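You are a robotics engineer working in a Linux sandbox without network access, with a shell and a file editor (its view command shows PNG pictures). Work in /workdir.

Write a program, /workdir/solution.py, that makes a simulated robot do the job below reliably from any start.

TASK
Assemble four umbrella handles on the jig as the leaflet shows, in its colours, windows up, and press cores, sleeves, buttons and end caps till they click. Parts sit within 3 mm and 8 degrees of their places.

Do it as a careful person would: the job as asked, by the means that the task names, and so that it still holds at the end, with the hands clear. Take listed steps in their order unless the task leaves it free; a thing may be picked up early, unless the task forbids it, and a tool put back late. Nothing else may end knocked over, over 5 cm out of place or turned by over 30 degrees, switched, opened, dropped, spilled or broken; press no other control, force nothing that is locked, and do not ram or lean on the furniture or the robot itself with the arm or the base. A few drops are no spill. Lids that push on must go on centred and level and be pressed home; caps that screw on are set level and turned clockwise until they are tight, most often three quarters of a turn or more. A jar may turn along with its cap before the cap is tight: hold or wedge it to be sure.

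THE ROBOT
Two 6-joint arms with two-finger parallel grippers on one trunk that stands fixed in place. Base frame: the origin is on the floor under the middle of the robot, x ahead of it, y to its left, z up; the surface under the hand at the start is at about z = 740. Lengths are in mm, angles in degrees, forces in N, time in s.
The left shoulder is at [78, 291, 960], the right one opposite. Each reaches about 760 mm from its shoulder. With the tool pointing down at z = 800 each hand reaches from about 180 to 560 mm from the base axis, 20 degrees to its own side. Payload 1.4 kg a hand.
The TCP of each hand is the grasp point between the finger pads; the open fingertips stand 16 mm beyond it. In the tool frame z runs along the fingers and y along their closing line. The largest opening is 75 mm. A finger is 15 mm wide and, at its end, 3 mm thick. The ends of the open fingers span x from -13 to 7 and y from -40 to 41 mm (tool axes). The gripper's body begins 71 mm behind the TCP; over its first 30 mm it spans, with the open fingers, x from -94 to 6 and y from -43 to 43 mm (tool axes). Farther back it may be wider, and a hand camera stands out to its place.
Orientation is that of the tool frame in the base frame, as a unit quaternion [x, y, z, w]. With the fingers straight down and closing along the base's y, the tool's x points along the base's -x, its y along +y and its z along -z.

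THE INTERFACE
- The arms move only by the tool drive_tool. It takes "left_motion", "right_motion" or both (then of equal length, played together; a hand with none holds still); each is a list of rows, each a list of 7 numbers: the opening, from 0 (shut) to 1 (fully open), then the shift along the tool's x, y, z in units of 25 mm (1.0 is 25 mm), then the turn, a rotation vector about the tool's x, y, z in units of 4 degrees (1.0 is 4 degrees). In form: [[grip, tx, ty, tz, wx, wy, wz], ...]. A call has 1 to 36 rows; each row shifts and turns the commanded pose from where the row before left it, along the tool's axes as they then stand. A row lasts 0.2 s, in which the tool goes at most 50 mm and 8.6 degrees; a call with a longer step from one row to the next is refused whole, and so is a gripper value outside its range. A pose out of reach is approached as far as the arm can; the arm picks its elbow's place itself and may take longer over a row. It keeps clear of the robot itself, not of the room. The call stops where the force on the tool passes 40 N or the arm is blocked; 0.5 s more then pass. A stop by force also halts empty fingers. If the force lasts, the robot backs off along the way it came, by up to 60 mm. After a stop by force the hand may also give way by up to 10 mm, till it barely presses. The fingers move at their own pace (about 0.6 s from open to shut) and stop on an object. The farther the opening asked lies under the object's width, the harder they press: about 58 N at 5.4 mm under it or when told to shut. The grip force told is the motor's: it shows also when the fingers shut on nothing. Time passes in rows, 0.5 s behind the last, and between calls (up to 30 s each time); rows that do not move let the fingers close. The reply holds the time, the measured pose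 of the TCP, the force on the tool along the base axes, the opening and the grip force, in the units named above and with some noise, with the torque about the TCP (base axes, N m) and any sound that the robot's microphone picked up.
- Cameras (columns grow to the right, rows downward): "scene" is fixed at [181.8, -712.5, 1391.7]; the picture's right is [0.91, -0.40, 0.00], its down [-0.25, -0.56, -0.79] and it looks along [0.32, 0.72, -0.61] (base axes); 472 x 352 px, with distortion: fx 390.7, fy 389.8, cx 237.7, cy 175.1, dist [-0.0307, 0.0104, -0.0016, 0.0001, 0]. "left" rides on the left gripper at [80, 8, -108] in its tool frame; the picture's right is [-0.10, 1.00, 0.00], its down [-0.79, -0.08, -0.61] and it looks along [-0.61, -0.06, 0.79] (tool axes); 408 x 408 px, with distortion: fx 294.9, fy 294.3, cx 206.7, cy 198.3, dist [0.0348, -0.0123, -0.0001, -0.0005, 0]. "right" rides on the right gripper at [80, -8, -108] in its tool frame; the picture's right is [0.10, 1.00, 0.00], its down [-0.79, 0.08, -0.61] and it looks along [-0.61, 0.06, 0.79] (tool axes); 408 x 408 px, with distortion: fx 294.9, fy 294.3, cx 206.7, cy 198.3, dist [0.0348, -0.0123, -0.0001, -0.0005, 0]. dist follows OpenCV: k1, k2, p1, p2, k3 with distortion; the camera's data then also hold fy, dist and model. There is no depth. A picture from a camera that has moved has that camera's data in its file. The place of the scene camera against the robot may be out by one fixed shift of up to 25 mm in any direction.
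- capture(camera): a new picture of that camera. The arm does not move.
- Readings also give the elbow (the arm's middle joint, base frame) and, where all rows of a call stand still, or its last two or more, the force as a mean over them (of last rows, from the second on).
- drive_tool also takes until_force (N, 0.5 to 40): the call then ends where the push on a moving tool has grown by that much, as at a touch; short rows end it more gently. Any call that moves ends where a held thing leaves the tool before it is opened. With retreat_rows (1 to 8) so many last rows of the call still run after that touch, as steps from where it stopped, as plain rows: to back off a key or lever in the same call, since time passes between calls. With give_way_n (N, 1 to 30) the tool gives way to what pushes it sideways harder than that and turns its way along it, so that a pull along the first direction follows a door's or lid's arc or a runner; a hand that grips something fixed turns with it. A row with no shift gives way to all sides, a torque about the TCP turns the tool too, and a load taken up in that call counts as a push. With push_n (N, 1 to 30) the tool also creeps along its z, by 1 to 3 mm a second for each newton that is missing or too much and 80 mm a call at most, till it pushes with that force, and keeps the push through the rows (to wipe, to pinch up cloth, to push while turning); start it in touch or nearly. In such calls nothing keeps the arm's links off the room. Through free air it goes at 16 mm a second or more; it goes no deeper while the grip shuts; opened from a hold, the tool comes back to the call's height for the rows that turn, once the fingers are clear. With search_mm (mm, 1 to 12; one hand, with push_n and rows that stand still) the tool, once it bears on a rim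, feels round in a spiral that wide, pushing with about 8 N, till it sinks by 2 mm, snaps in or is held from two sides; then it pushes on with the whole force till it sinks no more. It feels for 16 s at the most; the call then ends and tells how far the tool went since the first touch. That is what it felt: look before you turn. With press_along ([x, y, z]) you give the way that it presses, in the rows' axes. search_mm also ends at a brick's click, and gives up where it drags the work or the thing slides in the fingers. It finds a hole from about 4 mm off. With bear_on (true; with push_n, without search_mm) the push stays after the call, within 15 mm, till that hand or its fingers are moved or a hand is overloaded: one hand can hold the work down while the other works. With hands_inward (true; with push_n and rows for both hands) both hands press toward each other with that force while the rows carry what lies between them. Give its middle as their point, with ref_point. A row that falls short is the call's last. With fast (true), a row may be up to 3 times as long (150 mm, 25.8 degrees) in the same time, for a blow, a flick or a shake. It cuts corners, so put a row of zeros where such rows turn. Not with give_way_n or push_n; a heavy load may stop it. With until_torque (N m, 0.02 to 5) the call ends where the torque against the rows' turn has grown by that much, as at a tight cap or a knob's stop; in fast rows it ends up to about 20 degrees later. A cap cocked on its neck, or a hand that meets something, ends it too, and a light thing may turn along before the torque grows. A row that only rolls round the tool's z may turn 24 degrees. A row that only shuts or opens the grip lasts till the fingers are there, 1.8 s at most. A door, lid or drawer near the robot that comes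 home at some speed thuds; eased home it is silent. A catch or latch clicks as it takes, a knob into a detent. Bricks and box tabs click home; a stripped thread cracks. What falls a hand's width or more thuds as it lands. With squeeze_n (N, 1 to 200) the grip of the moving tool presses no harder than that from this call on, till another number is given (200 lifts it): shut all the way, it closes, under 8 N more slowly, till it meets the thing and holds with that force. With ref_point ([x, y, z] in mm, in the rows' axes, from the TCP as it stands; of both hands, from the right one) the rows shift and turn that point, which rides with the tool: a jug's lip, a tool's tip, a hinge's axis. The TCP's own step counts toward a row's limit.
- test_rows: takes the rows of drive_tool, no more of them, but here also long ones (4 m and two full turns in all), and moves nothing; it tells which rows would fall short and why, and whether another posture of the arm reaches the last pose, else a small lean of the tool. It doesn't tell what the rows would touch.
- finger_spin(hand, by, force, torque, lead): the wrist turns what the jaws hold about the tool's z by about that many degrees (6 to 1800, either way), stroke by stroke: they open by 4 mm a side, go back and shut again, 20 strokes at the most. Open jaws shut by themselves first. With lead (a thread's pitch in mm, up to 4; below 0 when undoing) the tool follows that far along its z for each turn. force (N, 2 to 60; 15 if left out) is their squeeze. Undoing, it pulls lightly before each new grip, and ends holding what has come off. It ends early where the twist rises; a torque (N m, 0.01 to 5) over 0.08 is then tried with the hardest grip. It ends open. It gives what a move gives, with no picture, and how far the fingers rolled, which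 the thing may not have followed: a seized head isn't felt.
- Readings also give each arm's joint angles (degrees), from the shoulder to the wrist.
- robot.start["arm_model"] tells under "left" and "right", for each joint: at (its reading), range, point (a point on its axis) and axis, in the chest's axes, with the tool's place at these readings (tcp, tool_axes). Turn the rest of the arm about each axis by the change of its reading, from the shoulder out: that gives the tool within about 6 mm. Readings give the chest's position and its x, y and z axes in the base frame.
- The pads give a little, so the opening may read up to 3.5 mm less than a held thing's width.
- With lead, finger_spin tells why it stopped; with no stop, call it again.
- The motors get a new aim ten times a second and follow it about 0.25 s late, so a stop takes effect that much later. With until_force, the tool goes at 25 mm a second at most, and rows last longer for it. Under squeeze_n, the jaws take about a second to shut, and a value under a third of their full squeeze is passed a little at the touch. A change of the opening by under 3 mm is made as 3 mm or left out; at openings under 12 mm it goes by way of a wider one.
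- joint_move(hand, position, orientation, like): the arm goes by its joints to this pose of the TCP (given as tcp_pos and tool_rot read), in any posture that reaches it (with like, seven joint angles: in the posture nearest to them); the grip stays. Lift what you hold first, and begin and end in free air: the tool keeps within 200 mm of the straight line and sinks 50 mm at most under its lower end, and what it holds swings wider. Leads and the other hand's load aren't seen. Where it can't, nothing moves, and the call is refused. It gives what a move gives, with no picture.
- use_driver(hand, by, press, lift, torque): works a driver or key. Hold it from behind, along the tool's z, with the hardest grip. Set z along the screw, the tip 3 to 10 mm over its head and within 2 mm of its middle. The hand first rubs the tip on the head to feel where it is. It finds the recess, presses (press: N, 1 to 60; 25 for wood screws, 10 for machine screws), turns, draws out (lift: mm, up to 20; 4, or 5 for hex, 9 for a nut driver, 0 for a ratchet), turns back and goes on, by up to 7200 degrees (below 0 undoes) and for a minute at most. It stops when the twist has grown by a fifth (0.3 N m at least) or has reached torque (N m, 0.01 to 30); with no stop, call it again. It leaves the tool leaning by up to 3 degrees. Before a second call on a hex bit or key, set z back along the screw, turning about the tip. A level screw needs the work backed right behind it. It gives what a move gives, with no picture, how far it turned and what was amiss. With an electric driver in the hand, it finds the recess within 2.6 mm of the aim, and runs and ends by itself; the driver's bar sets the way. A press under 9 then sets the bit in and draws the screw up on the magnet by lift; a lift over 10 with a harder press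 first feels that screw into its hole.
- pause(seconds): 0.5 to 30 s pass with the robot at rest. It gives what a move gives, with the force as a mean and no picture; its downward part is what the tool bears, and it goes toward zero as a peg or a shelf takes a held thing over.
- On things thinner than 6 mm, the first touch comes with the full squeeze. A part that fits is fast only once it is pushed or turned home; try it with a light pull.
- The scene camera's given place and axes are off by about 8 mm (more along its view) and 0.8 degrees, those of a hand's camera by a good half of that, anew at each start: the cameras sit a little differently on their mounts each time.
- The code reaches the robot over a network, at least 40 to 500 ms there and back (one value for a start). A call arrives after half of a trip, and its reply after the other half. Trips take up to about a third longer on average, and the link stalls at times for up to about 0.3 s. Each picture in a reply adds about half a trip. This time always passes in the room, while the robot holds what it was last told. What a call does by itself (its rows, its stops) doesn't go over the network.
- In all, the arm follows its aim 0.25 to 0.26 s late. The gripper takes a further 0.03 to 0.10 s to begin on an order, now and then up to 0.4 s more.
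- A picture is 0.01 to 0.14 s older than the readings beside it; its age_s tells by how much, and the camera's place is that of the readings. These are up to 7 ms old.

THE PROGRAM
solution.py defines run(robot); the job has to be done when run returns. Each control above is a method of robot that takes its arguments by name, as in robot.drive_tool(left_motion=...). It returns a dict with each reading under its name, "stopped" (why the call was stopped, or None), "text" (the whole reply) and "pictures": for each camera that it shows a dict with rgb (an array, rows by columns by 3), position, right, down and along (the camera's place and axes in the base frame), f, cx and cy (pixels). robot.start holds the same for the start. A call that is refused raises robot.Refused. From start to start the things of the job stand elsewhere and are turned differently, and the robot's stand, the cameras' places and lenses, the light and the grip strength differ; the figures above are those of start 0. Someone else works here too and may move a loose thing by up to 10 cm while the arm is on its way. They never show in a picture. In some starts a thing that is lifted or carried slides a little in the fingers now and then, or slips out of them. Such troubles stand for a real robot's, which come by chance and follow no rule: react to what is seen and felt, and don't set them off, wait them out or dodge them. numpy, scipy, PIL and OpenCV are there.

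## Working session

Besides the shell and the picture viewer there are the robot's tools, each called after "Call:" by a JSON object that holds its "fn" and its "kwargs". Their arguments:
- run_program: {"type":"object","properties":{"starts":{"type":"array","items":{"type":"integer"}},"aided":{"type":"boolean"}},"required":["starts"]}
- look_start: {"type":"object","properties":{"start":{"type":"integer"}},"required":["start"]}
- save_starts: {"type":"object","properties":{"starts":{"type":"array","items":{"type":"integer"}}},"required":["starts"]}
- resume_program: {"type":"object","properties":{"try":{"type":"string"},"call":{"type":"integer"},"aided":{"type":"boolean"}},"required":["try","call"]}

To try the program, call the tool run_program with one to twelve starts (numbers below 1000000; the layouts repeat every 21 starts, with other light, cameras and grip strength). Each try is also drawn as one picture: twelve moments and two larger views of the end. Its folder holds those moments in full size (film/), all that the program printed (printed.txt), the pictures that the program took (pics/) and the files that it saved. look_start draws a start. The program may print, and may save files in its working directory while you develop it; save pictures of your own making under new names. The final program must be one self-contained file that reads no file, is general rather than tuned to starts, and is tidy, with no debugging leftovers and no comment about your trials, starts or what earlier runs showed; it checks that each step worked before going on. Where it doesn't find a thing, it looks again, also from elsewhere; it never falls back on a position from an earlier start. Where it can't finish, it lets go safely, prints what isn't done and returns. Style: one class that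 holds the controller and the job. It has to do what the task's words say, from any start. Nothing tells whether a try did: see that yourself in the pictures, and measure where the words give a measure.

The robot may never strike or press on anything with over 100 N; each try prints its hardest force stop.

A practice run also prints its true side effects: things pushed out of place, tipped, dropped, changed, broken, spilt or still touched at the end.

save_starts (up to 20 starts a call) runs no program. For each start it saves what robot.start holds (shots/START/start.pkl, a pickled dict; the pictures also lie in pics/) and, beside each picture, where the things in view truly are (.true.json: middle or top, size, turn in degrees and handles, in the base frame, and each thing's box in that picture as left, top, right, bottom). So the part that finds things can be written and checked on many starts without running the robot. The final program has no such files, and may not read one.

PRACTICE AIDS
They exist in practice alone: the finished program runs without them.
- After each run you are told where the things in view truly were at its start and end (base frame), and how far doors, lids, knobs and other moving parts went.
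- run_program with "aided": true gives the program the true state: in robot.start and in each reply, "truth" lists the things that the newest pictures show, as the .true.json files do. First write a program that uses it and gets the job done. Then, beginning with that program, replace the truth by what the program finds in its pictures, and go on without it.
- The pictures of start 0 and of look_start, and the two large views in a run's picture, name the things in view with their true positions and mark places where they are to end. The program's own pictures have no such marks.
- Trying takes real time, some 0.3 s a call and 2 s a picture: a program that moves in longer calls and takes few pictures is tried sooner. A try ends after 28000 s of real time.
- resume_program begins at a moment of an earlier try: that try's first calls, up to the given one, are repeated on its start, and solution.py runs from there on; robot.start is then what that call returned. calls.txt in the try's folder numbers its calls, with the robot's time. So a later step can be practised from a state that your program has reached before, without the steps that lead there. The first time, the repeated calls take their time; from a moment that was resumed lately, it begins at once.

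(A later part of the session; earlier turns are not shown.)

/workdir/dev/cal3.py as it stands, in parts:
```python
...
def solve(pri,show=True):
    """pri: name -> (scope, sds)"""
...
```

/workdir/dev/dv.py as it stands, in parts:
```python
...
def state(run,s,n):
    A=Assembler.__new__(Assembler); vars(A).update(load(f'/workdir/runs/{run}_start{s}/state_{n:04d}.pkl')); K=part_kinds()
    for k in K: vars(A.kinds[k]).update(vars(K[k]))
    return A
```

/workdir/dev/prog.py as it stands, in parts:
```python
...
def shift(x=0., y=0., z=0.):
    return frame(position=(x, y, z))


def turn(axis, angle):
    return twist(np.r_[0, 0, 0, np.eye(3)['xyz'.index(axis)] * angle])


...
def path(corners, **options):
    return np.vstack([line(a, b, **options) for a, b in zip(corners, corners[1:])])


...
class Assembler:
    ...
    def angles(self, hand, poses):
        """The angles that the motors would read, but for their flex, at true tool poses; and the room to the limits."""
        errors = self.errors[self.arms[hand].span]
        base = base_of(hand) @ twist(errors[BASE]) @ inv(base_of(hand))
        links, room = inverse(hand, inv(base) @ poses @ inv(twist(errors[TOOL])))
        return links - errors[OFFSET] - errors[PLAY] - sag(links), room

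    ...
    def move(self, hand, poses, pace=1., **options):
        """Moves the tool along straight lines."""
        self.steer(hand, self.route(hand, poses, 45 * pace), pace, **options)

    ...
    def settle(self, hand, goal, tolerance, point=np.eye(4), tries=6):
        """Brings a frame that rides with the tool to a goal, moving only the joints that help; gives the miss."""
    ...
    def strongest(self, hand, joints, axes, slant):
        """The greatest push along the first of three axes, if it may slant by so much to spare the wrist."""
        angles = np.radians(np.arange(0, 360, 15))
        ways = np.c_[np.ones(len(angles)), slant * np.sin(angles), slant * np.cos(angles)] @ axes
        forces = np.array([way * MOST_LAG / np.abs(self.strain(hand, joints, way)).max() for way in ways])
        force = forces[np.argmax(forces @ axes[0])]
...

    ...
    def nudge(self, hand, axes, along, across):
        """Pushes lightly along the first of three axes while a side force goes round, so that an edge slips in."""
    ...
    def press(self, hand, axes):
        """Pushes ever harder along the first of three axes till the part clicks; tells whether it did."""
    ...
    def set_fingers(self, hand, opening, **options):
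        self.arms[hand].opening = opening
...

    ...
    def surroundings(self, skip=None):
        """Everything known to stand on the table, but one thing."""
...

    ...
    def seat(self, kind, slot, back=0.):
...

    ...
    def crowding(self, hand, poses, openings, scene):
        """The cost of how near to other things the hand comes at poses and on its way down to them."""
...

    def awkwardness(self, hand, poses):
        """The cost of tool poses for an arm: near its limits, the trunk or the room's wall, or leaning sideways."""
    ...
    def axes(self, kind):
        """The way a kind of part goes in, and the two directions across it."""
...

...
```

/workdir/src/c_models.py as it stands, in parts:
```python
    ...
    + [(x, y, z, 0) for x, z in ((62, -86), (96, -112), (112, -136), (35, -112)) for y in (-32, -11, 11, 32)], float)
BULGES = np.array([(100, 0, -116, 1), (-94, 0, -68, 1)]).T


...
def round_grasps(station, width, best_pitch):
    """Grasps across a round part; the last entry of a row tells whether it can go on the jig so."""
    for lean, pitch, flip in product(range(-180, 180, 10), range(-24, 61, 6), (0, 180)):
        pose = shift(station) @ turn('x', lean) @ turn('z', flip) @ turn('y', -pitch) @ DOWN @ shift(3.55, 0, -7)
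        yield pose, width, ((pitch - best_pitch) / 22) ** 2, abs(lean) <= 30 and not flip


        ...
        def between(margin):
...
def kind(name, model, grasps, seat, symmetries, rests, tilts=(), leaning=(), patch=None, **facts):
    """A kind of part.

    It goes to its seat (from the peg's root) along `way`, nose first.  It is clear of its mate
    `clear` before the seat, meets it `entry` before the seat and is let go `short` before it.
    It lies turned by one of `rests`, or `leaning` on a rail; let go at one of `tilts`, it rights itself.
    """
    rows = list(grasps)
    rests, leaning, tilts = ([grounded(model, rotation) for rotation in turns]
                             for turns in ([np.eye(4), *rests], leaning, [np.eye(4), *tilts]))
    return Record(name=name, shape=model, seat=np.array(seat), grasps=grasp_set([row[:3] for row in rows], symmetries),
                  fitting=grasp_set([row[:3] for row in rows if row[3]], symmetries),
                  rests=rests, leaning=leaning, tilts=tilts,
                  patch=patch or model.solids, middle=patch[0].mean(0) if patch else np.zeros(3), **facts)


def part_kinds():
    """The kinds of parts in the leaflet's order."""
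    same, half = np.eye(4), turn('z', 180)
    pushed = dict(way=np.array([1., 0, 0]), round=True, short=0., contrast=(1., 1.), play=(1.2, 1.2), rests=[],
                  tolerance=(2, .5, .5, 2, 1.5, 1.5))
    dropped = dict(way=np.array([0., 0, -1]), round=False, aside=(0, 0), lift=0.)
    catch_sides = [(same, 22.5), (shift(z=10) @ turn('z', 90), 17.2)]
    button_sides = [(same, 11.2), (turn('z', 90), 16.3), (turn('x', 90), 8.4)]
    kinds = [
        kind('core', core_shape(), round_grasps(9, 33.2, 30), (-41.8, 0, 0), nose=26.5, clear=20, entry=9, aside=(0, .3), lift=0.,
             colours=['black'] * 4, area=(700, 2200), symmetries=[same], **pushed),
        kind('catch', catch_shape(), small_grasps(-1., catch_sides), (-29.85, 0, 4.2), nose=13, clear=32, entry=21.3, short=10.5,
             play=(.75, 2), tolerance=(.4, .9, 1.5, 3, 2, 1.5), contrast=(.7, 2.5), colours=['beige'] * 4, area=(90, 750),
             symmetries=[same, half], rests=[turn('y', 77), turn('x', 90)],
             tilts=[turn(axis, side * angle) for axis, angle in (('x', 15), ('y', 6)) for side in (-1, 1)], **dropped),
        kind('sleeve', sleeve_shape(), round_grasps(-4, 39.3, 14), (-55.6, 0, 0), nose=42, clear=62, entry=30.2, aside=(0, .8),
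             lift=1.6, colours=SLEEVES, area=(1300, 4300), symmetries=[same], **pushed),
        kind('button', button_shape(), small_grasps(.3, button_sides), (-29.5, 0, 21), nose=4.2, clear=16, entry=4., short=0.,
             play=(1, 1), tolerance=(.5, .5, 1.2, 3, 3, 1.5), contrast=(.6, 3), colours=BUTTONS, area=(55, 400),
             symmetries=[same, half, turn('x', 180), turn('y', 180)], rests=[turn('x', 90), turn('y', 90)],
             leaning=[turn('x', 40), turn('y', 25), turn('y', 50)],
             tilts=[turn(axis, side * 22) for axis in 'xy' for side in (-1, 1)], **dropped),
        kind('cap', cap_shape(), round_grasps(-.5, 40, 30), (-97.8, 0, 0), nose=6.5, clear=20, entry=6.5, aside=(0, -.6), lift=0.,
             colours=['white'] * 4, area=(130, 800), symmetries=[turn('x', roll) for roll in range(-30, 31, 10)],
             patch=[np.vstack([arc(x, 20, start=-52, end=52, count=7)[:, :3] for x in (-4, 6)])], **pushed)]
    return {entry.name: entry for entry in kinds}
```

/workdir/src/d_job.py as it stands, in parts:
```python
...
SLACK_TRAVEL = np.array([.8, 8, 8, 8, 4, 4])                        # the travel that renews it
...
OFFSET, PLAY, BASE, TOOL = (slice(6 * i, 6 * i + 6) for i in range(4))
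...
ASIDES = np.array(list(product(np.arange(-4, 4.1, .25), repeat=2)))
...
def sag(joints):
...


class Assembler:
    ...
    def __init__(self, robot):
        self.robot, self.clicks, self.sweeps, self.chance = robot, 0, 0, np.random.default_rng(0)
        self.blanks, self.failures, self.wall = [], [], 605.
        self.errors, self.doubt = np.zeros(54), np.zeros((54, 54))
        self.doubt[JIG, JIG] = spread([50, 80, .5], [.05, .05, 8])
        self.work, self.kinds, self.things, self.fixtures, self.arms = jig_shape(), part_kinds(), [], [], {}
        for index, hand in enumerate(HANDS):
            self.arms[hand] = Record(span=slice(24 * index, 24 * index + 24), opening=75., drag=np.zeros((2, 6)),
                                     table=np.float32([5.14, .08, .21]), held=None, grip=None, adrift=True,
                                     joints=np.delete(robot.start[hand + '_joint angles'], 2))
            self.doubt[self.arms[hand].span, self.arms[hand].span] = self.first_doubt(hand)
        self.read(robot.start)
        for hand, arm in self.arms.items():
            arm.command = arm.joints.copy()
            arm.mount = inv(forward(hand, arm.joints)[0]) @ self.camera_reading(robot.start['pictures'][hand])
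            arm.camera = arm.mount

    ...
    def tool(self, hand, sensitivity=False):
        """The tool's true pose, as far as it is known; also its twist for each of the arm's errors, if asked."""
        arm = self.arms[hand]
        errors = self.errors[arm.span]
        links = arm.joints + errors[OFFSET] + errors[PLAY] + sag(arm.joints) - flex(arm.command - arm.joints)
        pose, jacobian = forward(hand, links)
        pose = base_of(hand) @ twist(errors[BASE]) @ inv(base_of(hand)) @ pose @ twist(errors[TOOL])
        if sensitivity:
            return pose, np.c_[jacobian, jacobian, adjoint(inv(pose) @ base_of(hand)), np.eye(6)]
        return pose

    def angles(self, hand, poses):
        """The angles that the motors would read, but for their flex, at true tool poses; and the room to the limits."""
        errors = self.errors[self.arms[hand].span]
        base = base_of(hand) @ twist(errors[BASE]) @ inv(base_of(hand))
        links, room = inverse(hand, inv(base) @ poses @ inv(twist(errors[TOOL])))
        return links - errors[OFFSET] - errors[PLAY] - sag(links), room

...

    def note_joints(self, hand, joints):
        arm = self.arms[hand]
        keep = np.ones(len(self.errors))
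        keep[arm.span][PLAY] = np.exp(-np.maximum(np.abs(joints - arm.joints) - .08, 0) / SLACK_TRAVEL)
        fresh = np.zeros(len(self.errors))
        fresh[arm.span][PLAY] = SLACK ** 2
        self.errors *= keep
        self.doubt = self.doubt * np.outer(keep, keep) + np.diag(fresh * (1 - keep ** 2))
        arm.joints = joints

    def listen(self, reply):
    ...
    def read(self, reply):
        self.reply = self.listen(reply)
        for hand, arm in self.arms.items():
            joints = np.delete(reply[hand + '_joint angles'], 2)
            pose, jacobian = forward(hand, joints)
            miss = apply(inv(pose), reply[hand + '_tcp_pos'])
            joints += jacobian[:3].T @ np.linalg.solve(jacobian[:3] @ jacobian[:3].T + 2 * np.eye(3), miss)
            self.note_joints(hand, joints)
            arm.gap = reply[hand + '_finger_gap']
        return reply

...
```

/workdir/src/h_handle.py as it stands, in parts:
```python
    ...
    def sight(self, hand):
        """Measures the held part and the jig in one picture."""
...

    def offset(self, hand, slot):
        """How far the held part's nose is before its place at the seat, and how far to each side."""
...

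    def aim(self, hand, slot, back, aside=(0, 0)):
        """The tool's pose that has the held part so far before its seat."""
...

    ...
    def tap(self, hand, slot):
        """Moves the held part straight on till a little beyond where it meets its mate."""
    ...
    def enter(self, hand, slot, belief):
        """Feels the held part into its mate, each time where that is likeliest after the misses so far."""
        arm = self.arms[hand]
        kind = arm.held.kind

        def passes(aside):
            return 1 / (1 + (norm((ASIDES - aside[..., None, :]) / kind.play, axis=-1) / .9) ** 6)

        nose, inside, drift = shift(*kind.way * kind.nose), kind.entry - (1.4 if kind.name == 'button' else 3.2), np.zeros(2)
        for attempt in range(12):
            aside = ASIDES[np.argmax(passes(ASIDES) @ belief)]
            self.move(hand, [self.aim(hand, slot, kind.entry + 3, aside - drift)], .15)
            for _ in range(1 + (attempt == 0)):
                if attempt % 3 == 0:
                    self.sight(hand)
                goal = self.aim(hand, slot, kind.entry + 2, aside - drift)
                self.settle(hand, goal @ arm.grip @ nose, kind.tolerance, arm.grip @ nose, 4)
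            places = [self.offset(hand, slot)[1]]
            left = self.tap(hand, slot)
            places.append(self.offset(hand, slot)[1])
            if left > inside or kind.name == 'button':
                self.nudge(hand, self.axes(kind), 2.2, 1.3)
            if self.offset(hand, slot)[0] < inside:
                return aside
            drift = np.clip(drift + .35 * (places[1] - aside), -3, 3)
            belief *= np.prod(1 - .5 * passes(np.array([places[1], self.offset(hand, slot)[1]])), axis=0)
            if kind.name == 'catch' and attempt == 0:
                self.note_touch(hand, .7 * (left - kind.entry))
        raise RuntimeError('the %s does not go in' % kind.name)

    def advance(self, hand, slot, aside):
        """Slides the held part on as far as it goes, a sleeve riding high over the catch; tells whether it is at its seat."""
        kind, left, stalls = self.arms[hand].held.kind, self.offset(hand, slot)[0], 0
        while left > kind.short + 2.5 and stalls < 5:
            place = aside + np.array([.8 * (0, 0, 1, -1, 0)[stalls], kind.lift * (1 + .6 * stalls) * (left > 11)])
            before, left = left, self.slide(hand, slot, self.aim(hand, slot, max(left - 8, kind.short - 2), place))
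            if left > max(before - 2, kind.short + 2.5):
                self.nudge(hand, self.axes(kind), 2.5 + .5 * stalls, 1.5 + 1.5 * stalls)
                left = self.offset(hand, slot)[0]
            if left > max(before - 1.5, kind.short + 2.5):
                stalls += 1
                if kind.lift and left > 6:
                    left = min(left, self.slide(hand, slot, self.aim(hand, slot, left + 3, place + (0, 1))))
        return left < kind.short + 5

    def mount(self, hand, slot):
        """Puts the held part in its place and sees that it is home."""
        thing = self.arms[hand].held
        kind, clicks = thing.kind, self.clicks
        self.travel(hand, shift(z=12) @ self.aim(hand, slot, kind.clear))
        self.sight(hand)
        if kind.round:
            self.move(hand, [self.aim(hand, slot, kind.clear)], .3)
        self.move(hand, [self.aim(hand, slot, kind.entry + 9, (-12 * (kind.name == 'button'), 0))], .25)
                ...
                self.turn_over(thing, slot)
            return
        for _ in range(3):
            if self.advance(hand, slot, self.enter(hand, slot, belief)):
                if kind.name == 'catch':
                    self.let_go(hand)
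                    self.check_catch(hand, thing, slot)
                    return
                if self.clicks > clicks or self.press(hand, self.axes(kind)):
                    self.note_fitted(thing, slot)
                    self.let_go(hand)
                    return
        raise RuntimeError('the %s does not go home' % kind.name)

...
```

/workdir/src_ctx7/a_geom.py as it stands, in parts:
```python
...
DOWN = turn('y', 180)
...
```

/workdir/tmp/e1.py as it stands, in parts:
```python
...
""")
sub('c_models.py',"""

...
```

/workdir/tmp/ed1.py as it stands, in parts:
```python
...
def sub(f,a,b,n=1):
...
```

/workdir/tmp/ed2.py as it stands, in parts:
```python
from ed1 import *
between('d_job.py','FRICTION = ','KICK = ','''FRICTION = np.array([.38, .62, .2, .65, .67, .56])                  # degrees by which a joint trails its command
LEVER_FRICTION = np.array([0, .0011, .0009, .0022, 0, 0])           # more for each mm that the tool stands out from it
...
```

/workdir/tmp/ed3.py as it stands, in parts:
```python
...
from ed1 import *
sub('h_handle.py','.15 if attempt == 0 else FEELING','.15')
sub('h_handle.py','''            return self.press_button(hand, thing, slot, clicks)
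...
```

```bash
cd /workdir && cat > tmp/f1.py <<'E'
from v1 import *
for s,n in((0,266),(11,194),(13,240),(5,160)):
    A=state('024',s,n); K=A.kinds['sleeve']
    print(s,A.jig[:3,3].round())
    for slot in (0,1,3):
      for h in HANDS:
        out=[]
        for pitch in (0,12,24,36,42,48,54):
            P=A.seat(K,slot)@shift(-4)@turn('y',-pitch)@DOWN@shift(3.55,0,-7)
            q,room=A.angles(h,P); c=A.awkwardness(h,P[None])[0]
            cr=A.crowding(h,P[None],np.array([48.]),A.surroundings())[0]
            out.append('%d:%.0f/%.0f(%.0f,%.0f)'%(pitch,A.strongest(h,q,A.axes(K),0)@A.axes(K)[0],A.strongest(h,q,A.axes(K),.4)@A.axes(K)[0],c,cr) if np.isfinite(c) else '-')
        print('  ',slot,h[0],' '.join(out))
E
python tmp/f1.py; grep -h "press\[" runs/02[0-4]*/out.txt | grep False | grep -v "of 35" | cut -c1-100
```

```text
0 [523.  73. 782.]
   0 l 0:21/23(0,0) 12:20/23(0,0) 24:21/25(0,0) 36:23/30(0,0) 42:24/32(0,0) 48:26/32(0,0) 54:29/32(0,0)
   0 r - - - - - - -
   1 l 0:22/26(0,0) 12:22/27(0,0) 24:23/29(0,0) 36:25/32(0,0) 42:27/32(0,0) 48:29/32(0,0) 54:32/32(0,0)
   1 r - - - 36:32/32(1,0) 42:34/32(0,0) 48:35/32(0,0) 54:35/32(0,0)
   3 l - 12:26/32(2,0) 24:28/32(0,0) 36:31/32(0,0) 42:33/32(0,0) 48:35/32(0,0) 54:35/32(0,0)
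   3 r - 12:23/30(0,0) 24:24/32(0,0) 36:26/32(0,0) 42:27/32(0,0) 48:30/32(0,0) 54:32/32(0,0)
11 [577.  71. 782.]
   0 l - 12:20/22(0,0) 24:20/23(0,0) 36:22/27(0,0) 42:23/30(0,0) 48:25/32(0,inf) 54:27/32(0,inf)
   0 r - - - - - - -
   1 l - 12:21/25(0,0) 24:22/26(0,0) 36:23/31(0,0) 42:24/32(0,0) 48:26/32(0,0) 54:29/32(0,0)
   1 r - - - - 42:35/32(1,0) 48:35/32(0,0) 54:35/32(0,0)
   3 l - - - 36:27/32(0,0) 42:29/32(0,0) 48:32/32(0,0) 54:35/32(0,3)
   3 r - 12:23/30(0,0) 24:24/32(0,0) 36:27/32(0,0) 42:29/32(0,0) 48:31/32(0,0) 54:34/32(0,3)
13 [470.  68. 782.]
   0 l 0:21/23(0,0) 12:21/23(0,0) 24:22/26(0,0) 36:24/32(0,0) 42:26/32(0,0) 48:28/32(0,inf) 54:31/32(0,inf)
   0 r - - - - - 48:35/32(0,inf) 54:35/32(0,inf)
   1 l 0:22/27(0,0) 12:22/28(0,0) 24:24/32(0,0) 36:26/32(0,0) 42:29/32(0,0) 48:31/32(0,0) 54:35/32(0,0)
   1 r - - 24:33/32(0,0) 36:35/32(0,0) 42:35/32(0,0) 48:35/32(0,0) 54:35/32(0,0)
   3 l 0:27/32(2,0) 12:28/32(0,0) 24:30/32(0,0) 36:34/32(0,0) 42:35/32(0,0) 48:35/32(0,0) 54:35/32(0,0)
   3 r 0:24/32(0,0) 12:24/32(0,0) 24:26/32(0,0) 36:29/32(0,0) 42:32/32(0,0) 48:35/32(0,0) 54:35/32(0,0)
5 [517.  11. 782.]
   0 l 0:21/24(0,0) 12:21/24(0,0) 24:22/26(0,0) 36:24/32(0,0) 42:25/32(0,0) 48:27/32(0,0) 54:30/32(0,0)
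   0 r - - - 36:35/32(2,0) 42:35/32(0,0) 48:35/32(0,0) 54:35/32(0,0)
   1 l 0:22/28(0,0) 12:22/28(0,0) 24:23/31(0,0) 36:26/32(0,0) 42:27/32(0,0) 48:30/32(0,0) 54:33/32(0,0)
   1 r - - 24:30/32(0,0) 36:34/32(0,0) 42:35/32(0,0) 48:35/32(0,0) 54:35/32(0,0)
   3 l - - 24:28/32(2,0) 36:31/32(0,0) 42:34/32(0,0) 48:35/32(0,0) 54:35/32(0,0)
   3 r 0:22/29(0,0) 12:23/29(0,0) 24:24/32(0,0) 36:27/32(0,0) 42:29/32(0,0) 48:31/32(0,0) 54:35/32(0,0)
  press[266] False at [21.78  8.71  0.  ] of 20.3 [ 0.4  -0.14 -0.3 ]
  press[309] False at [22.6   9.04  0.  ] of 20.3 [ 0.54  1.38 -0.12]
```

```bash
cd /workdir && cat src/b_vision.py; grep -h -B12 -A6 "held thing left" runs/016_start3/out.txt | cut -c1-170
```

```text
# ---------------------------------------------------------------------------------- shapes
# A shape holds sample points of its edges (place, direction, radius, weight; a radius makes the
# point an outline of a round face) and the convex solids that it hides things with.


def line(start, end, step=2.5, weight=1., radius=0.):
    start, end = np.array(start, float), np.array(end, float)
    length = norm(end - start)
    count = max(1, int(length / step + .5))
    trim = min(.7, length / 4)
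    along = trim + (np.arange(count)[:, None] + .5) / count * (length - 2 * trim)
    rest = np.tile(np.r_[(end - start) / length, radius, weight], (count, 1))
    return np.c_[start + along * (end - start) / length, rest]


def path(corners, **options):
    return np.vstack([line(a, b, **options) for a, b in zip(corners, corners[1:])])


def rectangle(x0, x1, y0, y1, z, **options):
    return path([(x0, y0, z), (x1, y0, z), (x1, y1, z), (x0, y1, z), (x0, y0, z)], **options)


def arc(x, radius, y=0., z=0., start=0., end=360., count=36, weight=1.):
    """Points of a circle round a line along x; angles count from z toward y."""
    angle = np.radians(start + (np.arange(count) + .5) / count * (end - start))
    sin, cos, one = np.sin(angle), np.cos(angle), np.ones(count)
    return np.c_[x * one, y + radius * sin, z + radius * cos, 0 * one, cos, -sin, 0 * one, weight * one]


def flanks(start, end, radius, **options):
    return np.vstack([line(start, end, radius=side * radius, **options) for side in (-1, 1)])


def block(x0, x1, y0, y1, z0, z1):
    return np.array(list(product((x0, x1), (y0, y1), (z0, z1))), float)


def block_edges(x0, x1, y0, y1, z0, z1, **options):
    posts = [line((x, y, z0), (x, y, z1), **options) for x in (x0, x1) for y in (y0, y1)]
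    return np.vstack(posts + [rectangle(x0, x1, y0, y1, z, **options) for z in (z0, z1)])


def drum(x0, x1, radius, y=0.):
    return np.vstack([arc(x, radius, y, count=16)[:, :3] for x in (x0, x1)])


def shape(edges, solids):
    planes = np.tile([0., 0, 0, -99], (len(solids), 20, 1))
    for row, solid in zip(planes, solids):
        faces = np.unique(np.round(ConvexHull(solid).equations, 3) + 0., axis=0)
        row[:len(faces)] = faces
    return Record(edges=np.vstack(edges), planes=planes, solids=solids)


def plain(solids):
    return shape([np.zeros((0, 8))], solids)


def combine(placed):
    """One shape from (pose, shape) pairs."""
    edges = [np.c_[apply(pose, s.edges[:, :3]), s.edges[:, 3:6] @ pose[:3, :3].T, s.edges[:, 6:]]
             for pose, s in placed]
    solids = [apply(pose, solid) for pose, s in placed for solid in s.solids]
    return Record(edges=np.vstack(edges), planes=np.vstack([s.planes @ inv(pose) for pose, s in placed]), solids=solids,
                  bounds=np.array([(solid.min(0), solid.max(0)) for solid in solids]))


def distance(points, scene):
    """How far points are from the table and from a scene's solids."""
    flat = points.reshape(-1, 3).astype(np.float32)
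    gaps = flat[:, 2] - TABLE
    close = (scene.bounds[:, 0] < flat.max(0) + 15).all(1) & (scene.bounds[:, 1] > flat.min(0) - 15).all(1)
    for planes, (low, high) in zip(scene.planes[close].astype(np.float32), scene.bounds[close]):
        near = ((flat > low - 15) & (flat < high + 15)).all(1)
        gaps[near] = np.minimum(gaps[near], (flat[near] @ planes[:, :3].T + planes[:, 3]).max(1))
    return gaps.reshape(points.shape[:-1])


# ---------------------------------------------------------------------------------- pictures


def project(lens, points):
    depth = np.maximum(points[..., 2], 1.)
    x, y = points[..., 0] / depth, points[..., 1] / depth
    k1, k2, p1, p2 = lens['dist'][:4]
    r2 = np.minimum(x * x + y * y, 2.)
    gain = 1 + r2 * (k1 + r2 * k2)
    return np.stack([lens['cx'] + lens['f'] * (x * gain + 2 * p1 * x * y + p2 * (r2 + 2 * x * x)),
                     lens['cy'] + lens['fy'] * (y * gain + 2 * p2 * x * y + p1 * (r2 + 2 * y * y))], -1)


def rays(lens, pixels):
    matrix = np.array([[lens['f'], 0, lens['cx']], [0, lens['fy'], lens['cy']], [0, 0, 1]])
    flat = cv2.undistortPoints(np.array(pixels, float).reshape(-1, 1, 2), matrix, np.array(lens['dist'], float))
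    return np.c_[flat[:, 0], np.ones(len(flat))]


def sample(image, pixels, method=cv2.INTER_LINEAR):
    return cv2.remap(image, pixels.astype(np.float32), None, method, borderMode=cv2.BORDER_REPLICATE)


def prepare(picture, table):
    """A picture in which the table is mid grey; `table` is its tone as the camera gives it.

    A tone holds the logarithms of green, of red over green and of green over blue.
    """
    rgb = picture['rgb'].astype(np.float32)
    rgb *= 170 / max(np.percentile(rgb[::4, ::4, 1], 85), 30)
    logs = np.log(cv2.GaussianBlur(rgb, (0, 0), .7) + 10)
    tone = cv2.transform(logs, np.float32([[0, 1, 0], [1, -1, 0], [0, 1, -1]])) - np.float32(table)
    rgb *= np.exp(np.float32([-1.07 * table[1], 0, 1.07 * table[2]]))
    return Record(lens=picture, rgb=np.uint16(rgb + .5), tone=tone, blockers=np.zeros((0, 20, 4)))


def sharpen(view, light=1., colour=1.):
    """The view ready for edge work, with these weights on brightness and on colour."""
    mix = np.float32([[.3, .5, .2], [1.1, -1.1, 0], [.5, .5, -1]]) * np.float32([[light], [colour], [colour]])
    image = cv2.GaussianBlur(cv2.transform(np.float32(view.rgb), mix), (0, 0), .6)
    dx, dy = (cv2.Sobel(image, -1, *order, scale=.125) for order in ((1, 0), (0, 1)))
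    xx, xy, yy = (cv2.transform(a, np.ones((1, 3), np.float32)) for a in (dx * dx, dx * dy, dy * dy))
    size = np.sqrt(xx + yy)
    gain = 1 / ((size + 1e-3) * (size + 4))
    fine = cv2.resize(image, None, fx=2, fy=2, interpolation=cv2.INTER_CUBIC)
    return Record(**{**vars(view), 'fine': fine, 'slant': cv2.merge([(xx - yy) * gain, 2 * xy * gain])})


def hidden(points, planes, margin):
    """Which points the solids hide from the camera; both are in the camera's frame."""
    slope = (points @ planes[..., :3].reshape(-1, 3).T).reshape(len(points), *planes.shape[:2]).astype(np.float32)
    cross = (margin - planes[..., 3]).astype(np.float32) / np.where(np.abs(slope) < 1e-6, np.float32(1e-6), slope)
    enter = np.where(slope < -1e-6, cross, 0).max(2)
    leave = np.where(slope >= -1e-6, cross, 1).min(2)
    return (np.maximum(enter, 0) < np.minimum(leave, 1)).any(1)


def visible(view, pose, model, blockers=None):
    """The model's edge points that the camera can see, with their numbers."""
    edges = model.edges.copy()
    sight = edges[:, :3] - inv(pose)[:3, 3]
    sight -= edges[:, 3:6] * (sight * edges[:, 3:6]).sum(1, keepdims=True)
    lean = np.clip(edges[:, 6:7] / norm(sight, axis=1, keepdims=True), -1, 1)
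    edges[:, :3] += edges[:, 6:7] * (np.sqrt(1 - lean ** 2) * unit(np.cross(edges[:, 3:6], sight)) - lean * unit(sight))
    points = apply(pose, edges[:, :3])
    pixels = project(view.lens, points)
    seen = (points[:, 2] > 20) & (pixels > 3).all(1) & (pixels < np.array(view.rgb.shape[1::-1]) - 4).all(1)
    for planes, margin in ((view.blockers, 1.2), (blockers, .6), (model.planes @ inv(pose), -.25)):
        if planes is not None and len(planes) and seen.any():
            seen[seen] = ~hidden(points[seen], planes, margin)
    return edges[seen], np.flatnonzero(seen)


def outline(view, pose, edges):
    """The pixels of edge points, their normals, and how far a twist of the pose moves them."""
    points = apply(pose, edges[:, :3])
    pixels = project(view.lens, points)
    tangent = unit(project(view.lens, points + .2 * edges[:, 3:6] @ pose[:3, :3].T) - pixels)
    normal = np.c_[-tangent[:, 1], tangent[:, 0]]
    depth = points[:, 2:]
    pull = np.c_[normal, -(normal * points[:, :2]).sum(1, keepdims=True) / depth] @ pose[:3, :3]
    pull *= view.lens['f'] / depth
    return pixels, normal, np.c_[pull, np.radians(np.cross(edges[:, :3], pull))]


def match(view, pixels, normal, width):
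    """The offset of the likeliest picture edge along each normal, and how distinct it is."""
    steps = np.arange(-2.5 * width - 1.5, 2.5 * width + 1.6, .5)
    places = 2 * (pixels[:, None] + steps[:, None] * normal[:, None]) + .5
    tangent = normal[:, None, ::-1] * [1, -1]
    profile = sum(sample(view.fine, places + side * tangent) for side in (-2.4, 0, 2.4)) / 3
    strength = norm(profile[:, 2:] - profile[:, :-2], axis=2)
    before, middle, after = strength[:, :-2], strength[:, 1:-1], strength[:, 2:]
    score = (middle >= before) * (middle > after) * (middle > 1.8) * np.sqrt(middle)
    score = score * np.exp(-.5 * (steps[2:-2] / width) ** 2)
    best = np.arange(len(pixels)), score.argmax(1)
    a, b, c = before[best], middle[best], after[best]
    offset = steps[2:-2][best[1]] + .25 * (a - c) / np.minimum(a - 2 * b + c, -1e-6)
    found = score[best] > 0
    return np.where(found, offset, 0), found * b * b / (b * b + 20)


def best_slide(view, pixels, normal, weight, reach):
    """The shift in the picture, up to `reach` pixels, that lays the points best on its edges."""
    steps = np.linspace(-reach, reach, 2 * int(reach / 1.3) + 3)
    slides = np.stack(np.meshgrid(steps, steps), -1).reshape(-1, 2)
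    keep = slice(None, None, 1 + len(pixels) // 150)
    slant = sample(view.slant, pixels[keep, None] + slides)
    nx, ny = normal[keep, :1], normal[keep, 1:]
    score = weight[keep] @ np.maximum(slant[..., 0] * (nx * nx - ny * ny) + slant[..., 1] * 2 * nx * ny, 0)
    return slides[np.argmax(score * np.exp(-.15 * (slides ** 2).sum(1) / reach ** 2))]


def fit(view, model, guess, covariance, blockers=None, reach=0., widths=(3, 2, 1.4, 1, 1), start=None):
    """Fits a model's edges to a picture.  Poses are in the camera's frame.

    Gives the pose, the information that the picture adds on it, the share of the edges that
    agree with the picture, and their number.
    """
    prior, pose = inv(covariance), guess if start is None else start
    for index, width in enumerate(widths):
        if index in (0, 2, len(widths) - 1):
            edges = visible(view, pose, model, blockers)[0]
        if len(edges) < 8:
            return Record(pose=guess, information=np.zeros((6, 6)), quality=0., support=0.)
        pixels, normal, jacobian = outline(view, pose, edges)
        slide = best_slide(view, pixels, normal, edges[:, 7], reach) if reach and not index else np.zeros(2)
        offset, distinct = match(view, pixels + slide, normal, width)
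        error, residual, pull = offset + normal @ slide, offset, untwist(inv(pose) @ guess)
        for _ in range(3):
            weight = edges[:, 7] * distinct / (1 + (2 * residual / width) ** 2) / (.7 * width) ** 2
            information = jacobian.T @ (jacobian * weight[:, None])
            step = np.linalg.solve(information + prior, jacobian.T @ (weight * error) + prior @ pull)
            residual = error - jacobian @ step
        pose = pose @ twist(step)
    slant = sample(view.slant, (pixels + (error - residual)[:, None] * normal)[None])[0]
    aligned = (slant[:, 0] * (normal[:, 0] ** 2 - normal[:, 1] ** 2) + 2 * slant[:, 1] * normal.prod(1)) / (norm(slant, axis=1) + .1)
    support = float(edges[:, 7] @ (distinct * np.clip(aligned / .7, 0, 1) * np.exp(-.5 * (residual / .7) ** 2)))
    return Record(pose=pose, information=information, quality=support / edges[:, 7].sum(), support=support)


def pin(view, guess, covariance, points, pixels):
    """The likeliest pose near the guess that puts these points of a model on these pixels."""
    pose, prior = guess, inv(covariance)
    for _ in range(3):
        now = project(view.lens, apply(pose, points))
        jacobian = np.stack([(project(view.lens, apply(pose @ twist(step), points)) - now).ravel() / .01
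                             for step in .01 * np.eye(6)], 1)
        pull = jacobian.T @ (pixels - now).ravel() + prior @ untwist(inv(pose) @ guess)
        pose = pose @ twist(np.linalg.solve(jacobian.T @ jacobian + prior, pull))
    return pose


def cover(view, solids, grow=0):
    """The mask of the pixels that convex solids cover; their corners are in the camera's frame."""
    mask = np.zeros(view.rgb.shape[:2], np.uint8)
    for solid in solids:
        if solid[:, 2].min() > 5:
            cv2.fillConvexPoly(mask, cv2.convexHull(np.round(8 * project(view.lens, solid)).astype(np.int32)), 1, shift=3)
    return cv2.dilate(mask, np.ones((2 * grow + 1,) * 2, np.uint8)) > 0


def on_level(view, pixels, height):
    """Where the rays of these pixels meet a level plane; rays that don't are carried far off."""
    directions = rays(view.lens, pixels) @ view.pose[:3, :3].T
    return view.pose[:3, 3] + directions * (height - view.pose[2, 3]) / np.minimum(directions[:, 2:], -.02)


def in_sight(view, places):
    """The pixels of places, and which of them are in the picture and clear of the hand."""
    points = apply(inv(view.pose), places)
    pixels = project(view.lens, points)
    inside = (norm(points[..., :2], axis=-1) < 1.1 * points[..., 2]) & ((pixels > 1) & (pixels < len(view.rgb) - 2)).all(-1)
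    columns, rows = np.moveaxis(np.clip(pixels + .5, 0, len(view.rgb) - 1).astype(int), -1, 0)
    return pixels, inside & view.free[rows, columns]


def painted(tone, colour):
    """Which pixels show a colour; their tone is taken against the table's."""
    light, red, yellow = np.moveaxis(tone, -1, 0)
    return {'red': lambda: (red > .55) & (yellow < .3) & (light < -.45),
            'yellow': lambda: (yellow > .55) & (red < .3) & (light > -.9),
            'blue': lambda: (yellow < -.42) & (red < -.12),
            'pink': lambda: (red > .16) & (red < .6) & (yellow < -.13) & (light > -.9),
            'teal': lambda: (red < -.36) & (yellow > -.42),
            'black': lambda: (light < -.62) & (np.abs(red + .05) < .13) & (yellow < -.02) & (yellow > -.38),
            'white': lambda: (light > -.9) & (np.abs(red + .05) < .09) & (yellow < -.06) & (yellow > -.38),
            'beige': lambda: (yellow > .09) & (yellow < .55) & (red > .02) & (red < .03 + .55 * yellow) & (light > -.9),
            'wood': lambda: (red > .085) & (red < .35) & (yellow > .02) & (yellow < .5),
            'table': lambda: (light > -.6) & (np.abs(red) < .06) & (yellow > -.06) & (yellow < .1)}[colour]()


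def patches(view, colour):
    """The mask of a colour off the hand.  The pale colours have to stand out from what is round them."""
    tone = view.tone
    if colour in ('white', 'beige'):
        coarse = cv2.medianBlur(np.clip(128 + tone[::4, ::4] * (90, 300, 300), 0, 255).astype(np.uint8), 17)
        ground = (cv2.resize(coarse, view.free.shape) - 128.) / (90, 300, 300)
        if colour == 'beige':
            return painted(tone - np.clip(ground[..., 2:], 0, .075) * (0, .5, 1), colour) & view.free
        mask = painted(tone, colour) & ((ground[..., 2] - tone[..., 2] > .07) | (np.abs(ground[..., 0] - tone[..., 0]) > .1))
        return (cv2.morphologyEx(mask.astype(np.uint8), cv2.MORPH_CLOSE, np.ones((3, 3))) > 0) & view.free
    return painted(tone, colour) & view.free


def coloured(view, pose, solids, colour):
    """The share of what can be seen of solids that shows a colour; their pose is in the camera's frame."""
    mask = cover(view, [apply(pose, solid) for solid in solids]) & view.free
    return (painted(view.tone[mask], colour).sum() + .5) / (mask.sum() + 1)


def blobs(view, mask, height, smallest, largest):
    """The patches of a mask whose area across the view, in mm2, is within bounds if they lie at this height."""
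    labels, stats, centres = cv2.connectedComponentsWithStats(mask.astype(np.uint8), connectivity=4)[1:]
    places = on_level(view, centres, height)
    offsets = apply(inv(view.pose), places)
    areas = stats[:, 4] * offsets[:, 2] ** 3 / norm(offsets, axis=1) / view.lens['f'] ** 2
    found = []
    for index in np.flatnonzero((areas > smallest) & (areas < largest) & (stats[:, 4] > 15) & (norm(offsets, axis=1) < 520)):
        size = int(2.2 * stats[index, 2:4].max()) + 10
        corner = (centres[index] - size / 2).astype(int)
        window = np.stack(np.meshgrid(*(corner[:, None] + np.arange(size))), -1).astype(np.float32)
        own, free, rgb = (cv2.remap(image.astype(np.float32), window, None, cv2.INTER_NEAREST)
                          for image in (labels == index, view.free, view.rgb))
        wider = cv2.dilate(own, np.ones((3, 3)))
        inner, outer = (norm(rgb - cv2.blur(rgb * part[..., None], (7, 7)) / (cv2.blur(part, (7, 7))[..., None] + 1e-6), axis=2)
                        for part in (own, 1 - wider))
        found.append(Record(view=view, pixel=centres[index], place=places[index], range=offsets[index, 2] + 150 * (wider > free).any(),
                            corner=corner, own=(own + wider * (inner < outer)) > 0, free=free > 0))
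    return found


def overlap(blob, pose, solids, rounds=0):
    """How well solids cover a patch after so many shifts toward it, and their pose then (in the camera's frame)."""
    lens, ends = blob.view.lens, np.cumsum([len(solid) for solid in solids])[:-1]
    corners, slide = project(lens, apply(pose, np.vstack(solids))) - blob.corner, np.zeros(2)
    for left in range(rounds, -1, -1):
        mask = np.zeros(blob.own.shape, np.uint8)
        for solid in np.split(np.round(8 * (corners + slide)).astype(np.int32), ends):
            cv2.fillConvexPoly(mask, cv2.convexHull(solid), 1, shift=3)
        mask &= blob.free
        moments = cv2.moments(mask, True)
        if left and moments['m00']:
            slide += blob.pixel - blob.corner - np.array([moments['m10'], moments['m01']]) / moments['m00']
    return (mask & blob.own).sum() / (mask | blob.own).sum(), shift(*slide * pose[2, 3] / lens['f']) @ pose


def upright_doubt(pose, shifts, turns):
    """The covariance of a pose's twist, from standard deviations along the base's axes."""
    back = adjoint(frame(pose[:3, :3].T))
    return back @ spread(shifts, turns) @ back.T


def identify(kind, sightings, floor, rests):
    """The pose of a part that best explains its patches in some views, and how well it does."""
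    def usual(pose):
        return .03 * pose[2, 2] + .05 * kind.round * (pose[0, 0] > 0)

    guesses, views = [], [sharpen(blob.view, *kind.contrast) for blob in sightings]
    for rest, yaw in product(rests, range(-180, 180, 15)):
        place = on_level(views[0], sightings[0].pixel, floor + apply(rest, kind.middle)[2])[0]
        pose = shift(*place[:2], floor) @ turn('z', yaw) @ rest
        laid = [overlap(blob, inv(blob.view.pose) @ pose, kind.patch, 2) for blob in sightings]
        score = np.mean([share for share, _ in laid]) + usual(pose)
        guesses.append((score, pose, [start for _, start in laid]))
    results = []
    for _, pose, starts in sorted(guesses, key=lambda guess: -guess[0])[:6]:
        doubt, scores = upright_doubt(pose, (6, 6, 2), (2, 2, 10)), []
        for blob, view, start in zip(sightings[::-1], views[::-1], starts[::-1]):
            guess = frame(view.pose[:3, :3].T @ pose[:3, :3], start[:3, 3])
            result = fit(view, kind.shape, guess, doubt, widths=(2.5, 2, 1.4, 1, 1))
            scores.append(.7 * overlap(blob, result.pose, kind.patch)[0] + .4 * result.quality)
            pose = view.pose @ result.pose
        results.append((np.mean(scores) + usual(pose), pose))
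    return max(results, key=lambda result: result[0])


left jig True 0.90 [470.04  24.48 781.72  -0.    -0.01  -0.39]
right jig True 0.70 [471.95  23.32 781.72  -0.    -0.01  -0.32]
   jig True Q 0.70 [ 0.35 -0.18  1.23  0.19 -0.17 -0.03]
right jig True 0.70 [472.16  23.12 781.7    0.    -0.01  -0.17]
   jig True Q 0.61 [-0.29  0.41 -1.07  0.01  0.15  0.07]
right jig True 0.61 [471.73  22.81 781.67   0.    -0.01  -0.24]
STATE setup call 36 t 44.2
== core 3 left cost 0.0 [  2.43   0.     4.29   0.   -30.     0.  ] [ 305.75 -102.75  767.  ] cpu 0.0 call 36
   locate core Q 0.61 [-0.15 -1.45  3.1   0.05  0.01  0.35]
   locate core Q 0.62 [-0.45  0.25  0.51  0.22  0.9   0.1 ]
   locate core Q 0.64 [ 0.23  0.25  0.14 -0.    0.51 -0.13]
   settle 25.46 in 6
   [50] REPLY ['stopped in row 5 (left hand): the held thing left the tool; the commanded pose is now the measured one'] []
```

```bash
cd /workdir && cat > tmp/e2.py <<'E'
import sys; sys.path.insert(0,'tmp')
from ed1 import *
f='d_job.py'
sub(f,"""            arm.command = arm.joints.copy()
            arm.mount""","""            arm.command = arm.anchor = arm.joints
            arm.mount""")
sub(f,"""grip=None, adrift=True,
                                     joints=np.delete(robot.start[hand + '_joint angles'], 2))""","""grip=None, adrift=True)""")
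sub(f,"links = arm.joints + errors[OFFSET] + errors[PLAY] + sag","links = arm.joints + errors[OFFSET] + errors[PLAY] * self.kept(hand) + sag")
sub(f,"return links - errors[OFFSET] - errors[PLAY] - sag(links), room","return links - errors[OFFSET] - errors[PLAY] * self.kept(hand) - sag(links), room")
between(f,"    def note_joints(self, hand, joints):","        fresh = np.zeros",'''    def kept(self, hand):
        """The share of each joint's play that is still as it was at the hand's last picture."""
        arm = self.arms[hand]
        return np.exp(-np.maximum(np.abs(arm.joints - arm.anchor) - .08, 0) / SLACK_TRAVEL)

    def note_joints(self, hand, joints):
        """Brings what is known of an arm's play up to the joint angles of a picture."""
        arm, keep = self.arms[hand], np.ones(len(self.errors))
        arm.joints = joints
        keep[arm.span][PLAY] = self.kept(hand)
''')
sub(f,"""(1 - keep ** 2))
        arm.joints = joints
""","""(1 - keep ** 2))
        arm.anchor = joints
""")
sub(f,"""            joints += jacobian[:3].T @ np.linalg.solve(jacobian[:3] @ jacobian[:3].T + 2 * np.eye(3), miss)
            self.note_joints(hand, joints)
""","""            arm.joints = joints + jacobian[:3].T @ np.linalg.solve(jacobian[:3] @ jacobian[:3].T + 2 * np.eye(3), miss)
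""")
f='h_handle.py'
between(f,"        nose, inside, drift = shift","            drift = np.clip",'''        nose, rim, drift = shift(*kind.way * kind.nose), kind.entry, np.array([.6 * (kind.name == 'catch'), 0])
        for attempt in range(12):
            aside = ASIDES[np.argmax(passes(ASIDES) @ belief)]
            self.move(hand, [self.aim(hand, slot, rim + 3, aside - drift)], .15)
            for _ in range(1 + (attempt == 0)):
                self.sight(hand)
                goal = self.aim(hand, slot, rim + 2, aside - drift)
                self.settle(hand, goal @ arm.grip @ nose, kind.tolerance, arm.grip @ nose, 4)
            places = [self.offset(hand, slot)[1]]
            left = self.tap(hand, slot)
            places.append(self.offset(hand, slot)[1])
            rim = np.clip(left, rim, kind.entry + 2.5 * kind.round)
            inside = max(kind.inside, rim - 3.2)
            if left > inside or kind.name == 'button':
                self.nudge(hand, self.axes(kind), 2.2, 1.3)
            if kind.round and inside < self.offset(hand, slot)[0] < rim - .8:
                self.nudge(hand, self.axes(kind), 4.5, 3)
            if self.offset(hand, slot)[0] < inside:
                return aside
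''')
sub(f,"while left > kind.short + 2.5 and stalls < 5:","while left > kind.short + 2.5 and stalls < (5 if left > kind.short + 4 else 1):")
sub(f,"* (left > 11)])","* (left > 4)])")
sub(f,"if kind.lift and left > 6:","if kind.lift and left > 4:")
sub(f,"return left < kind.short + 5","return left < kind.short + 6")
sub(f,"""                if self.clicks > clicks or self.press(hand, self.axes(kind)):
""","""                if self.clicks > clicks or self.press(hand, self.axes(kind)) or self.press_harder(hand):
""")
sub(f,"""    def mount(self, hand, slot):""",'''    def press_harder(self, hand):
        """Takes a core or sleeve on its mate anew, with the fingers leaning more along it to spare the wrist, and presses again."""
        arm = self.arms[hand]
        kind, pose = arm.held.kind, self.tool(hand) @ arm.grip
        lean = np.degrees(np.arcsin(self.tool(hand)[:3, 2] @ pose[:3, 0]))
        pitches = np.arange(lean + 6, 50, 3)
        if kind.name == 'cap' or not len(pitches):
            return False
        pivot = self.tool(hand) @ inv(PAD)
        tools = np.array([pivot @ turn('y', pitch - lean) @ PAD for pitch in pitches])
        costs = self.awkwardness(hand, tools) + self.crowding(hand, tools, arm.gap + 12, self.surroundings(arm.held)) - pitches / 5
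        if np.isinf(costs.min()):
            return False
        self.set_fingers(hand, arm.gap + 12)
        self.move(hand, [tools[np.argmin(costs)]], .2)
        self.settle(hand, tools[np.argmin(costs)], (1.5, 1, 1.5, 3, 3, 3), tries=3)
        self.set_fingers(hand, 0)
        arm.first_grip = arm.grip = inv(self.tool(hand)) @ pose
        return self.press(hand, self.axes(kind))

    def mount(self, hand, slot):''')
f='c_models.py'
sub(f,"@ DOWN @ shift(3.55, 0, -7)","@ DOWN @ PAD")
sub(f,"""BULGES = np.array([(100, 0, -116, 1), (-94, 0, -68, 1)]).T
""","""BULGES = np.array([(100, 0, -116, 1), (-94, 0, -68, 1)]).T          # the camera's and the body's lowest corners
PAD = shift(3.55, 0, -7)                                            # the tool's place from where its pads meet a round part
""")
sub(f,"clear=20, entry=9, aside","clear=20, entry=9, inside=5.8, aside")
sub(f,"entry=21.3, short=10.5,","entry=21.3, inside=18.1, short=10.5,")
sub(f,"entry=30.2, aside=(0, .8),\n             lift=1.6,","entry=30.2, inside=27, aside=(0, .8),\n             lift=2.2,")
sub(f,"entry=4., short=0.,","entry=4., inside=2.6, short=0.,")
sub(f,"entry=6.5, aside","entry=6.5, inside=4.6, aside")
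sub(f,"""`clear` before the seat, meets it `entry` before the seat and is let go `short` before it.""","""`clear` before the seat, meets it at `entry`, is surely in it at `inside` and is let go at `short`.""")
E
python tmp/e2.py && python build.py && cat dev/dv.py | head -60; cat src/a_geom.py | head -80
```

```text
import os; os.environ["OPENBLAS_NUM_THREADS"]="1"
import sys,pickle,glob,inspect,time
from prog import *
cv2.setNumThreads(1)
np.set_printoptions(precision=2,suppress=True,linewidth=200)
def load(f): return pickle.load(open(f,'rb'))
def campose(p): return frame(Rotation.from_matrix(np.c_[p['right'],p['down'],p['along']]).as_matrix(),p['position'])
NOM={'right':twist([80.37,-8.28,-107.76,-30.58,-27.75,81.13]),'left':twist([78.79,7.66,-107.94,-28.45,-31.37,91.8])}
def draw(v,items,s=2,gamma=True,crop=None,size=None):
    im=v.lens['rgb'][:,:,::-1]
    if gamma: im=(255*(im/255.)**.6).astype(np.uint8)
    im=cv2.resize(np.ascontiguousarray(im),None,fx=s,fy=s,interpolation=cv2.INTER_CUBIC)
    for it in items:
        T,m=it[:2]; col=it[2] if len(it)>2 else (0,255,0)
        e=visible(v,T,m,it[3] if len(it)>3 else None)[0]
        for u in project(v.lens,apply(T,e[:,:3])): cv2.circle(im,tuple(np.round(((u+.5)*s-.5)*16).astype(int)),11,col,-1,cv2.LINE_AA,4)
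    if size:
        c=project(v.lens,items[0][0][:3,3]) if crop is None else np.array(crop)
        im=cv2.getRectSubPix(im,(size,size),tuple(map(float,c*s)))
    return np.ascontiguousarray(im[::-1,::-1])
def grid(ims,cols):
    H=max(i.shape[0] for i in ims);W=max(i.shape[1] for i in ims);o=np.zeros((H*((len(ims)+cols-1)//cols),W*cols,3),np.uint8)
    for k,i in enumerate(ims): o[k//cols*H:k//cols*H+i.shape[0],k%cols*W:k%cols*W+i.shape[1]]=i
    return o
def label(im,t): cv2.putText(im,t,(3,13),0,.45,(0,0,0),3); cv2.putText(im,t,(3,13),0,.45,(0,255,255),1); return im
def shapefit(items,build,fixed=(),widths=(2,1.5,1,1,1),sd=1.,par=None):
    """items: dict(v,T,T0,cov,[blk]); optimises poses T and the keyword parameters of build"""
    p0={k:v.default for k,v in inspect.signature(build).parameters.items()}; p0.update(par or {}); par=dict(p0); names=[k for k in par if k not in fixed]; N=len(names)
    for w in widths:
        m=build(**par); ms=[build(**{**par,k:par[k]+1e-3}) for k in names]
        H=np.eye(N)/sd**2; g=np.array([p0[k]-par[k] for k in names])/sd**2; back=[]; allr=[]
        for d in items:
            v,T=d['v'],d['T']; e,ix=visible(v,T,m,d.get('blk'))
            if len(e)<8: continue
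            u,n,Jp=outline(v,T,e); r,q=match(v,u,n,w); Js=[]
            for m2 in ms:
                if len(m2.edges)!=len(m.edges): Js.append(0*r); continue
                de=(m2.edges-m.edges)[ix]/1e-3; dirn=(e[:,:3]-m.edges[ix,:3])/np.where(e[:,6:7]==0,1,e[:,6:7])
                Js.append((Jp[:,:3]*(de[:,:3]+dirn*de[:,6:7])).sum(1))
            Js=np.stack(Js,1); ww=e[:,7]*q/(1+(2*r/w)**2)/(.7*w)**2; I=inv(d['cov'])
            A=Jp.T@(Jp*ww[:,None])+I; B=Jp.T@(Js*ww[:,None]); b=Jp.T@(ww*r)+I@untwist(inv(T)@d['T0'])
            H+=Js.T@(Js*ww[:,None])-B.T@inv(A)@B; g+=Js.T@(ww*r)-B.T@inv(A)@b; back.append((d,A,B,b)); allr.append(np.c_[ix,r,q])
            d['Q']=e[:,7]@(q*np.exp(-.5*(r/.8)**2))/e[:,7].sum()
        s=np.linalg.solve(H,g)
        for k,x in zip(names,s): par[k]+=x
        for d,A,B,b in back: d['T']=d['T']@twist(np.linalg.solve(A,b-B@s))
    print(', '.join('%s=%.2f'%(k,par[k]) for k in par)); print('  sd',np.sqrt(np.diag(inv(H)))); print('  Q',np.percentile([d.get('Q',0) for d in items],[0,10,50,90]))
    return par,np.vstack(allr)
import json
def looks(run,s):
    L=[]
    with open(glob.glob(f'/workdir/runs/{run}_start{s}')[0]+'/looks.pkl','rb') as f:
        while True:
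            try: L.append(pickle.load(f)); L[-1]['dir']=f'/workdir/runs/{run}_start{s}'
            except EOFError: break
    P=sorted([f[:-4] for f in glob.glob(L[0]['dir']+'/pics/*.png') if '/000_' not in f],key=lambda f:int(f.split('/')[-1].split('_')[0])); N=sorted({d['n'] for d in L}); P=P[len(P)-len(N):]
    M=dict(zip(N,P))
    for d in L: d['file']=M[d['n']]
    return L
def lview(d):
"""Assembles four umbrella handles on the jig: cores, catches, sleeves, buttons, end caps.

Lengths are in mm and angles in degrees.  A pose is a 4 x 4 matrix.  The frame of the jig and of
every part has x along the pegs toward the jig's wall and z up, as the part sits when assembled.
"""
from contextlib import suppress
from functools import partial
from itertools import product
from types import SimpleNamespace as Record

import cv2
import numpy as np
from numpy.linalg import inv, norm
from scipy.spatial import ConvexHull
from scipy.spatial.transform import Rotation

# ---------------------------------------------------------------------------------- poses


def frame(rotation=None, position=(0, 0, 0)):
    pose = np.eye(4)
    pose[:3, 3] = position
    if rotation is not None:
        pose[:3, :3] = rotation
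    return pose


def twist(vector):
    """The pose for a shift (three numbers) and a rotation vector (three more)."""
    return frame(cv2.Rodrigues(np.radians(np.array(vector[3:], float)))[0], vector[:3])


def untwist(pose):
    return np.r_[pose[:3, 3], Rotation.from_matrix(pose[:3, :3]).as_rotvec(degrees=True)]


def shift(x=0., y=0., z=0.):
    return frame(position=(x, y, z))


def turn(axis, angle):
    return twist(np.r_[0, 0, 0, np.eye(3)['xyz'.index(axis)] * angle])


def apply(pose, points):
    """Points under a pose, or under each of a stack of poses."""
    moved = np.asarray(points, float) @ np.swapaxes(pose[..., :3, :3], -1, -2)
    return moved + (pose[:3, 3] if pose.ndim == 2 else pose[..., None, :3, 3])


def unit(vectors):
    return vectors / (norm(vectors, axis=-1, keepdims=True) + 1e-12)


def skew(v):
    return np.array([[0, -v[2], v[1]], [v[2], 0, -v[0]], [-v[1], v[0], 0]])


def adjoint(pose):
    """Takes a small twist about the axes of `pose` to the same twist in its parent frame."""
    rotation = pose[:3, :3]
    return np.block([[rotation, np.radians(skew(pose[:3, 3]) @ rotation)], [np.zeros((3, 3)), rotation]])


def spread(shifts, turns):
    """The covariance of a twist with these standard deviations."""
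    return np.diag(np.r_[np.broadcast_to(shifts, 3), np.broadcast_to(turns, 3)].astype(float) ** 2)


# ---------------------------------------------------------------------------------- arms

MIRROR = {'right': np.ones((4, 4)), 'left': np.outer([1, -1, 1, 1], [1, -1, 1, 1])}
AXES = np.array([[0, 0, 1], [0, 1, 0], [0, 1, 0], [0, 1, 0], [1, 0, 0], [0, 1, 0]], float)
PIVOTS = np.array([[60, -300, 960], [80, -300, 960], [80, -300, 1224], [20, -300, 1469],
                   [20, -300, 1543], [20, -300, 1543]], float)
TOOL_AT_ZERO = frame([[1, 0, 0], [0, 0, 1], [0, -1, 0]], (64, -133.7, 1543))
LOWEST_JOINTS = np.array([-70, -60, 36, -84, 20, -113])
HIGHEST_JOINTS = np.array([100, 110, 168, 84, 160, 113])
DOWN = turn('y', 180)
```

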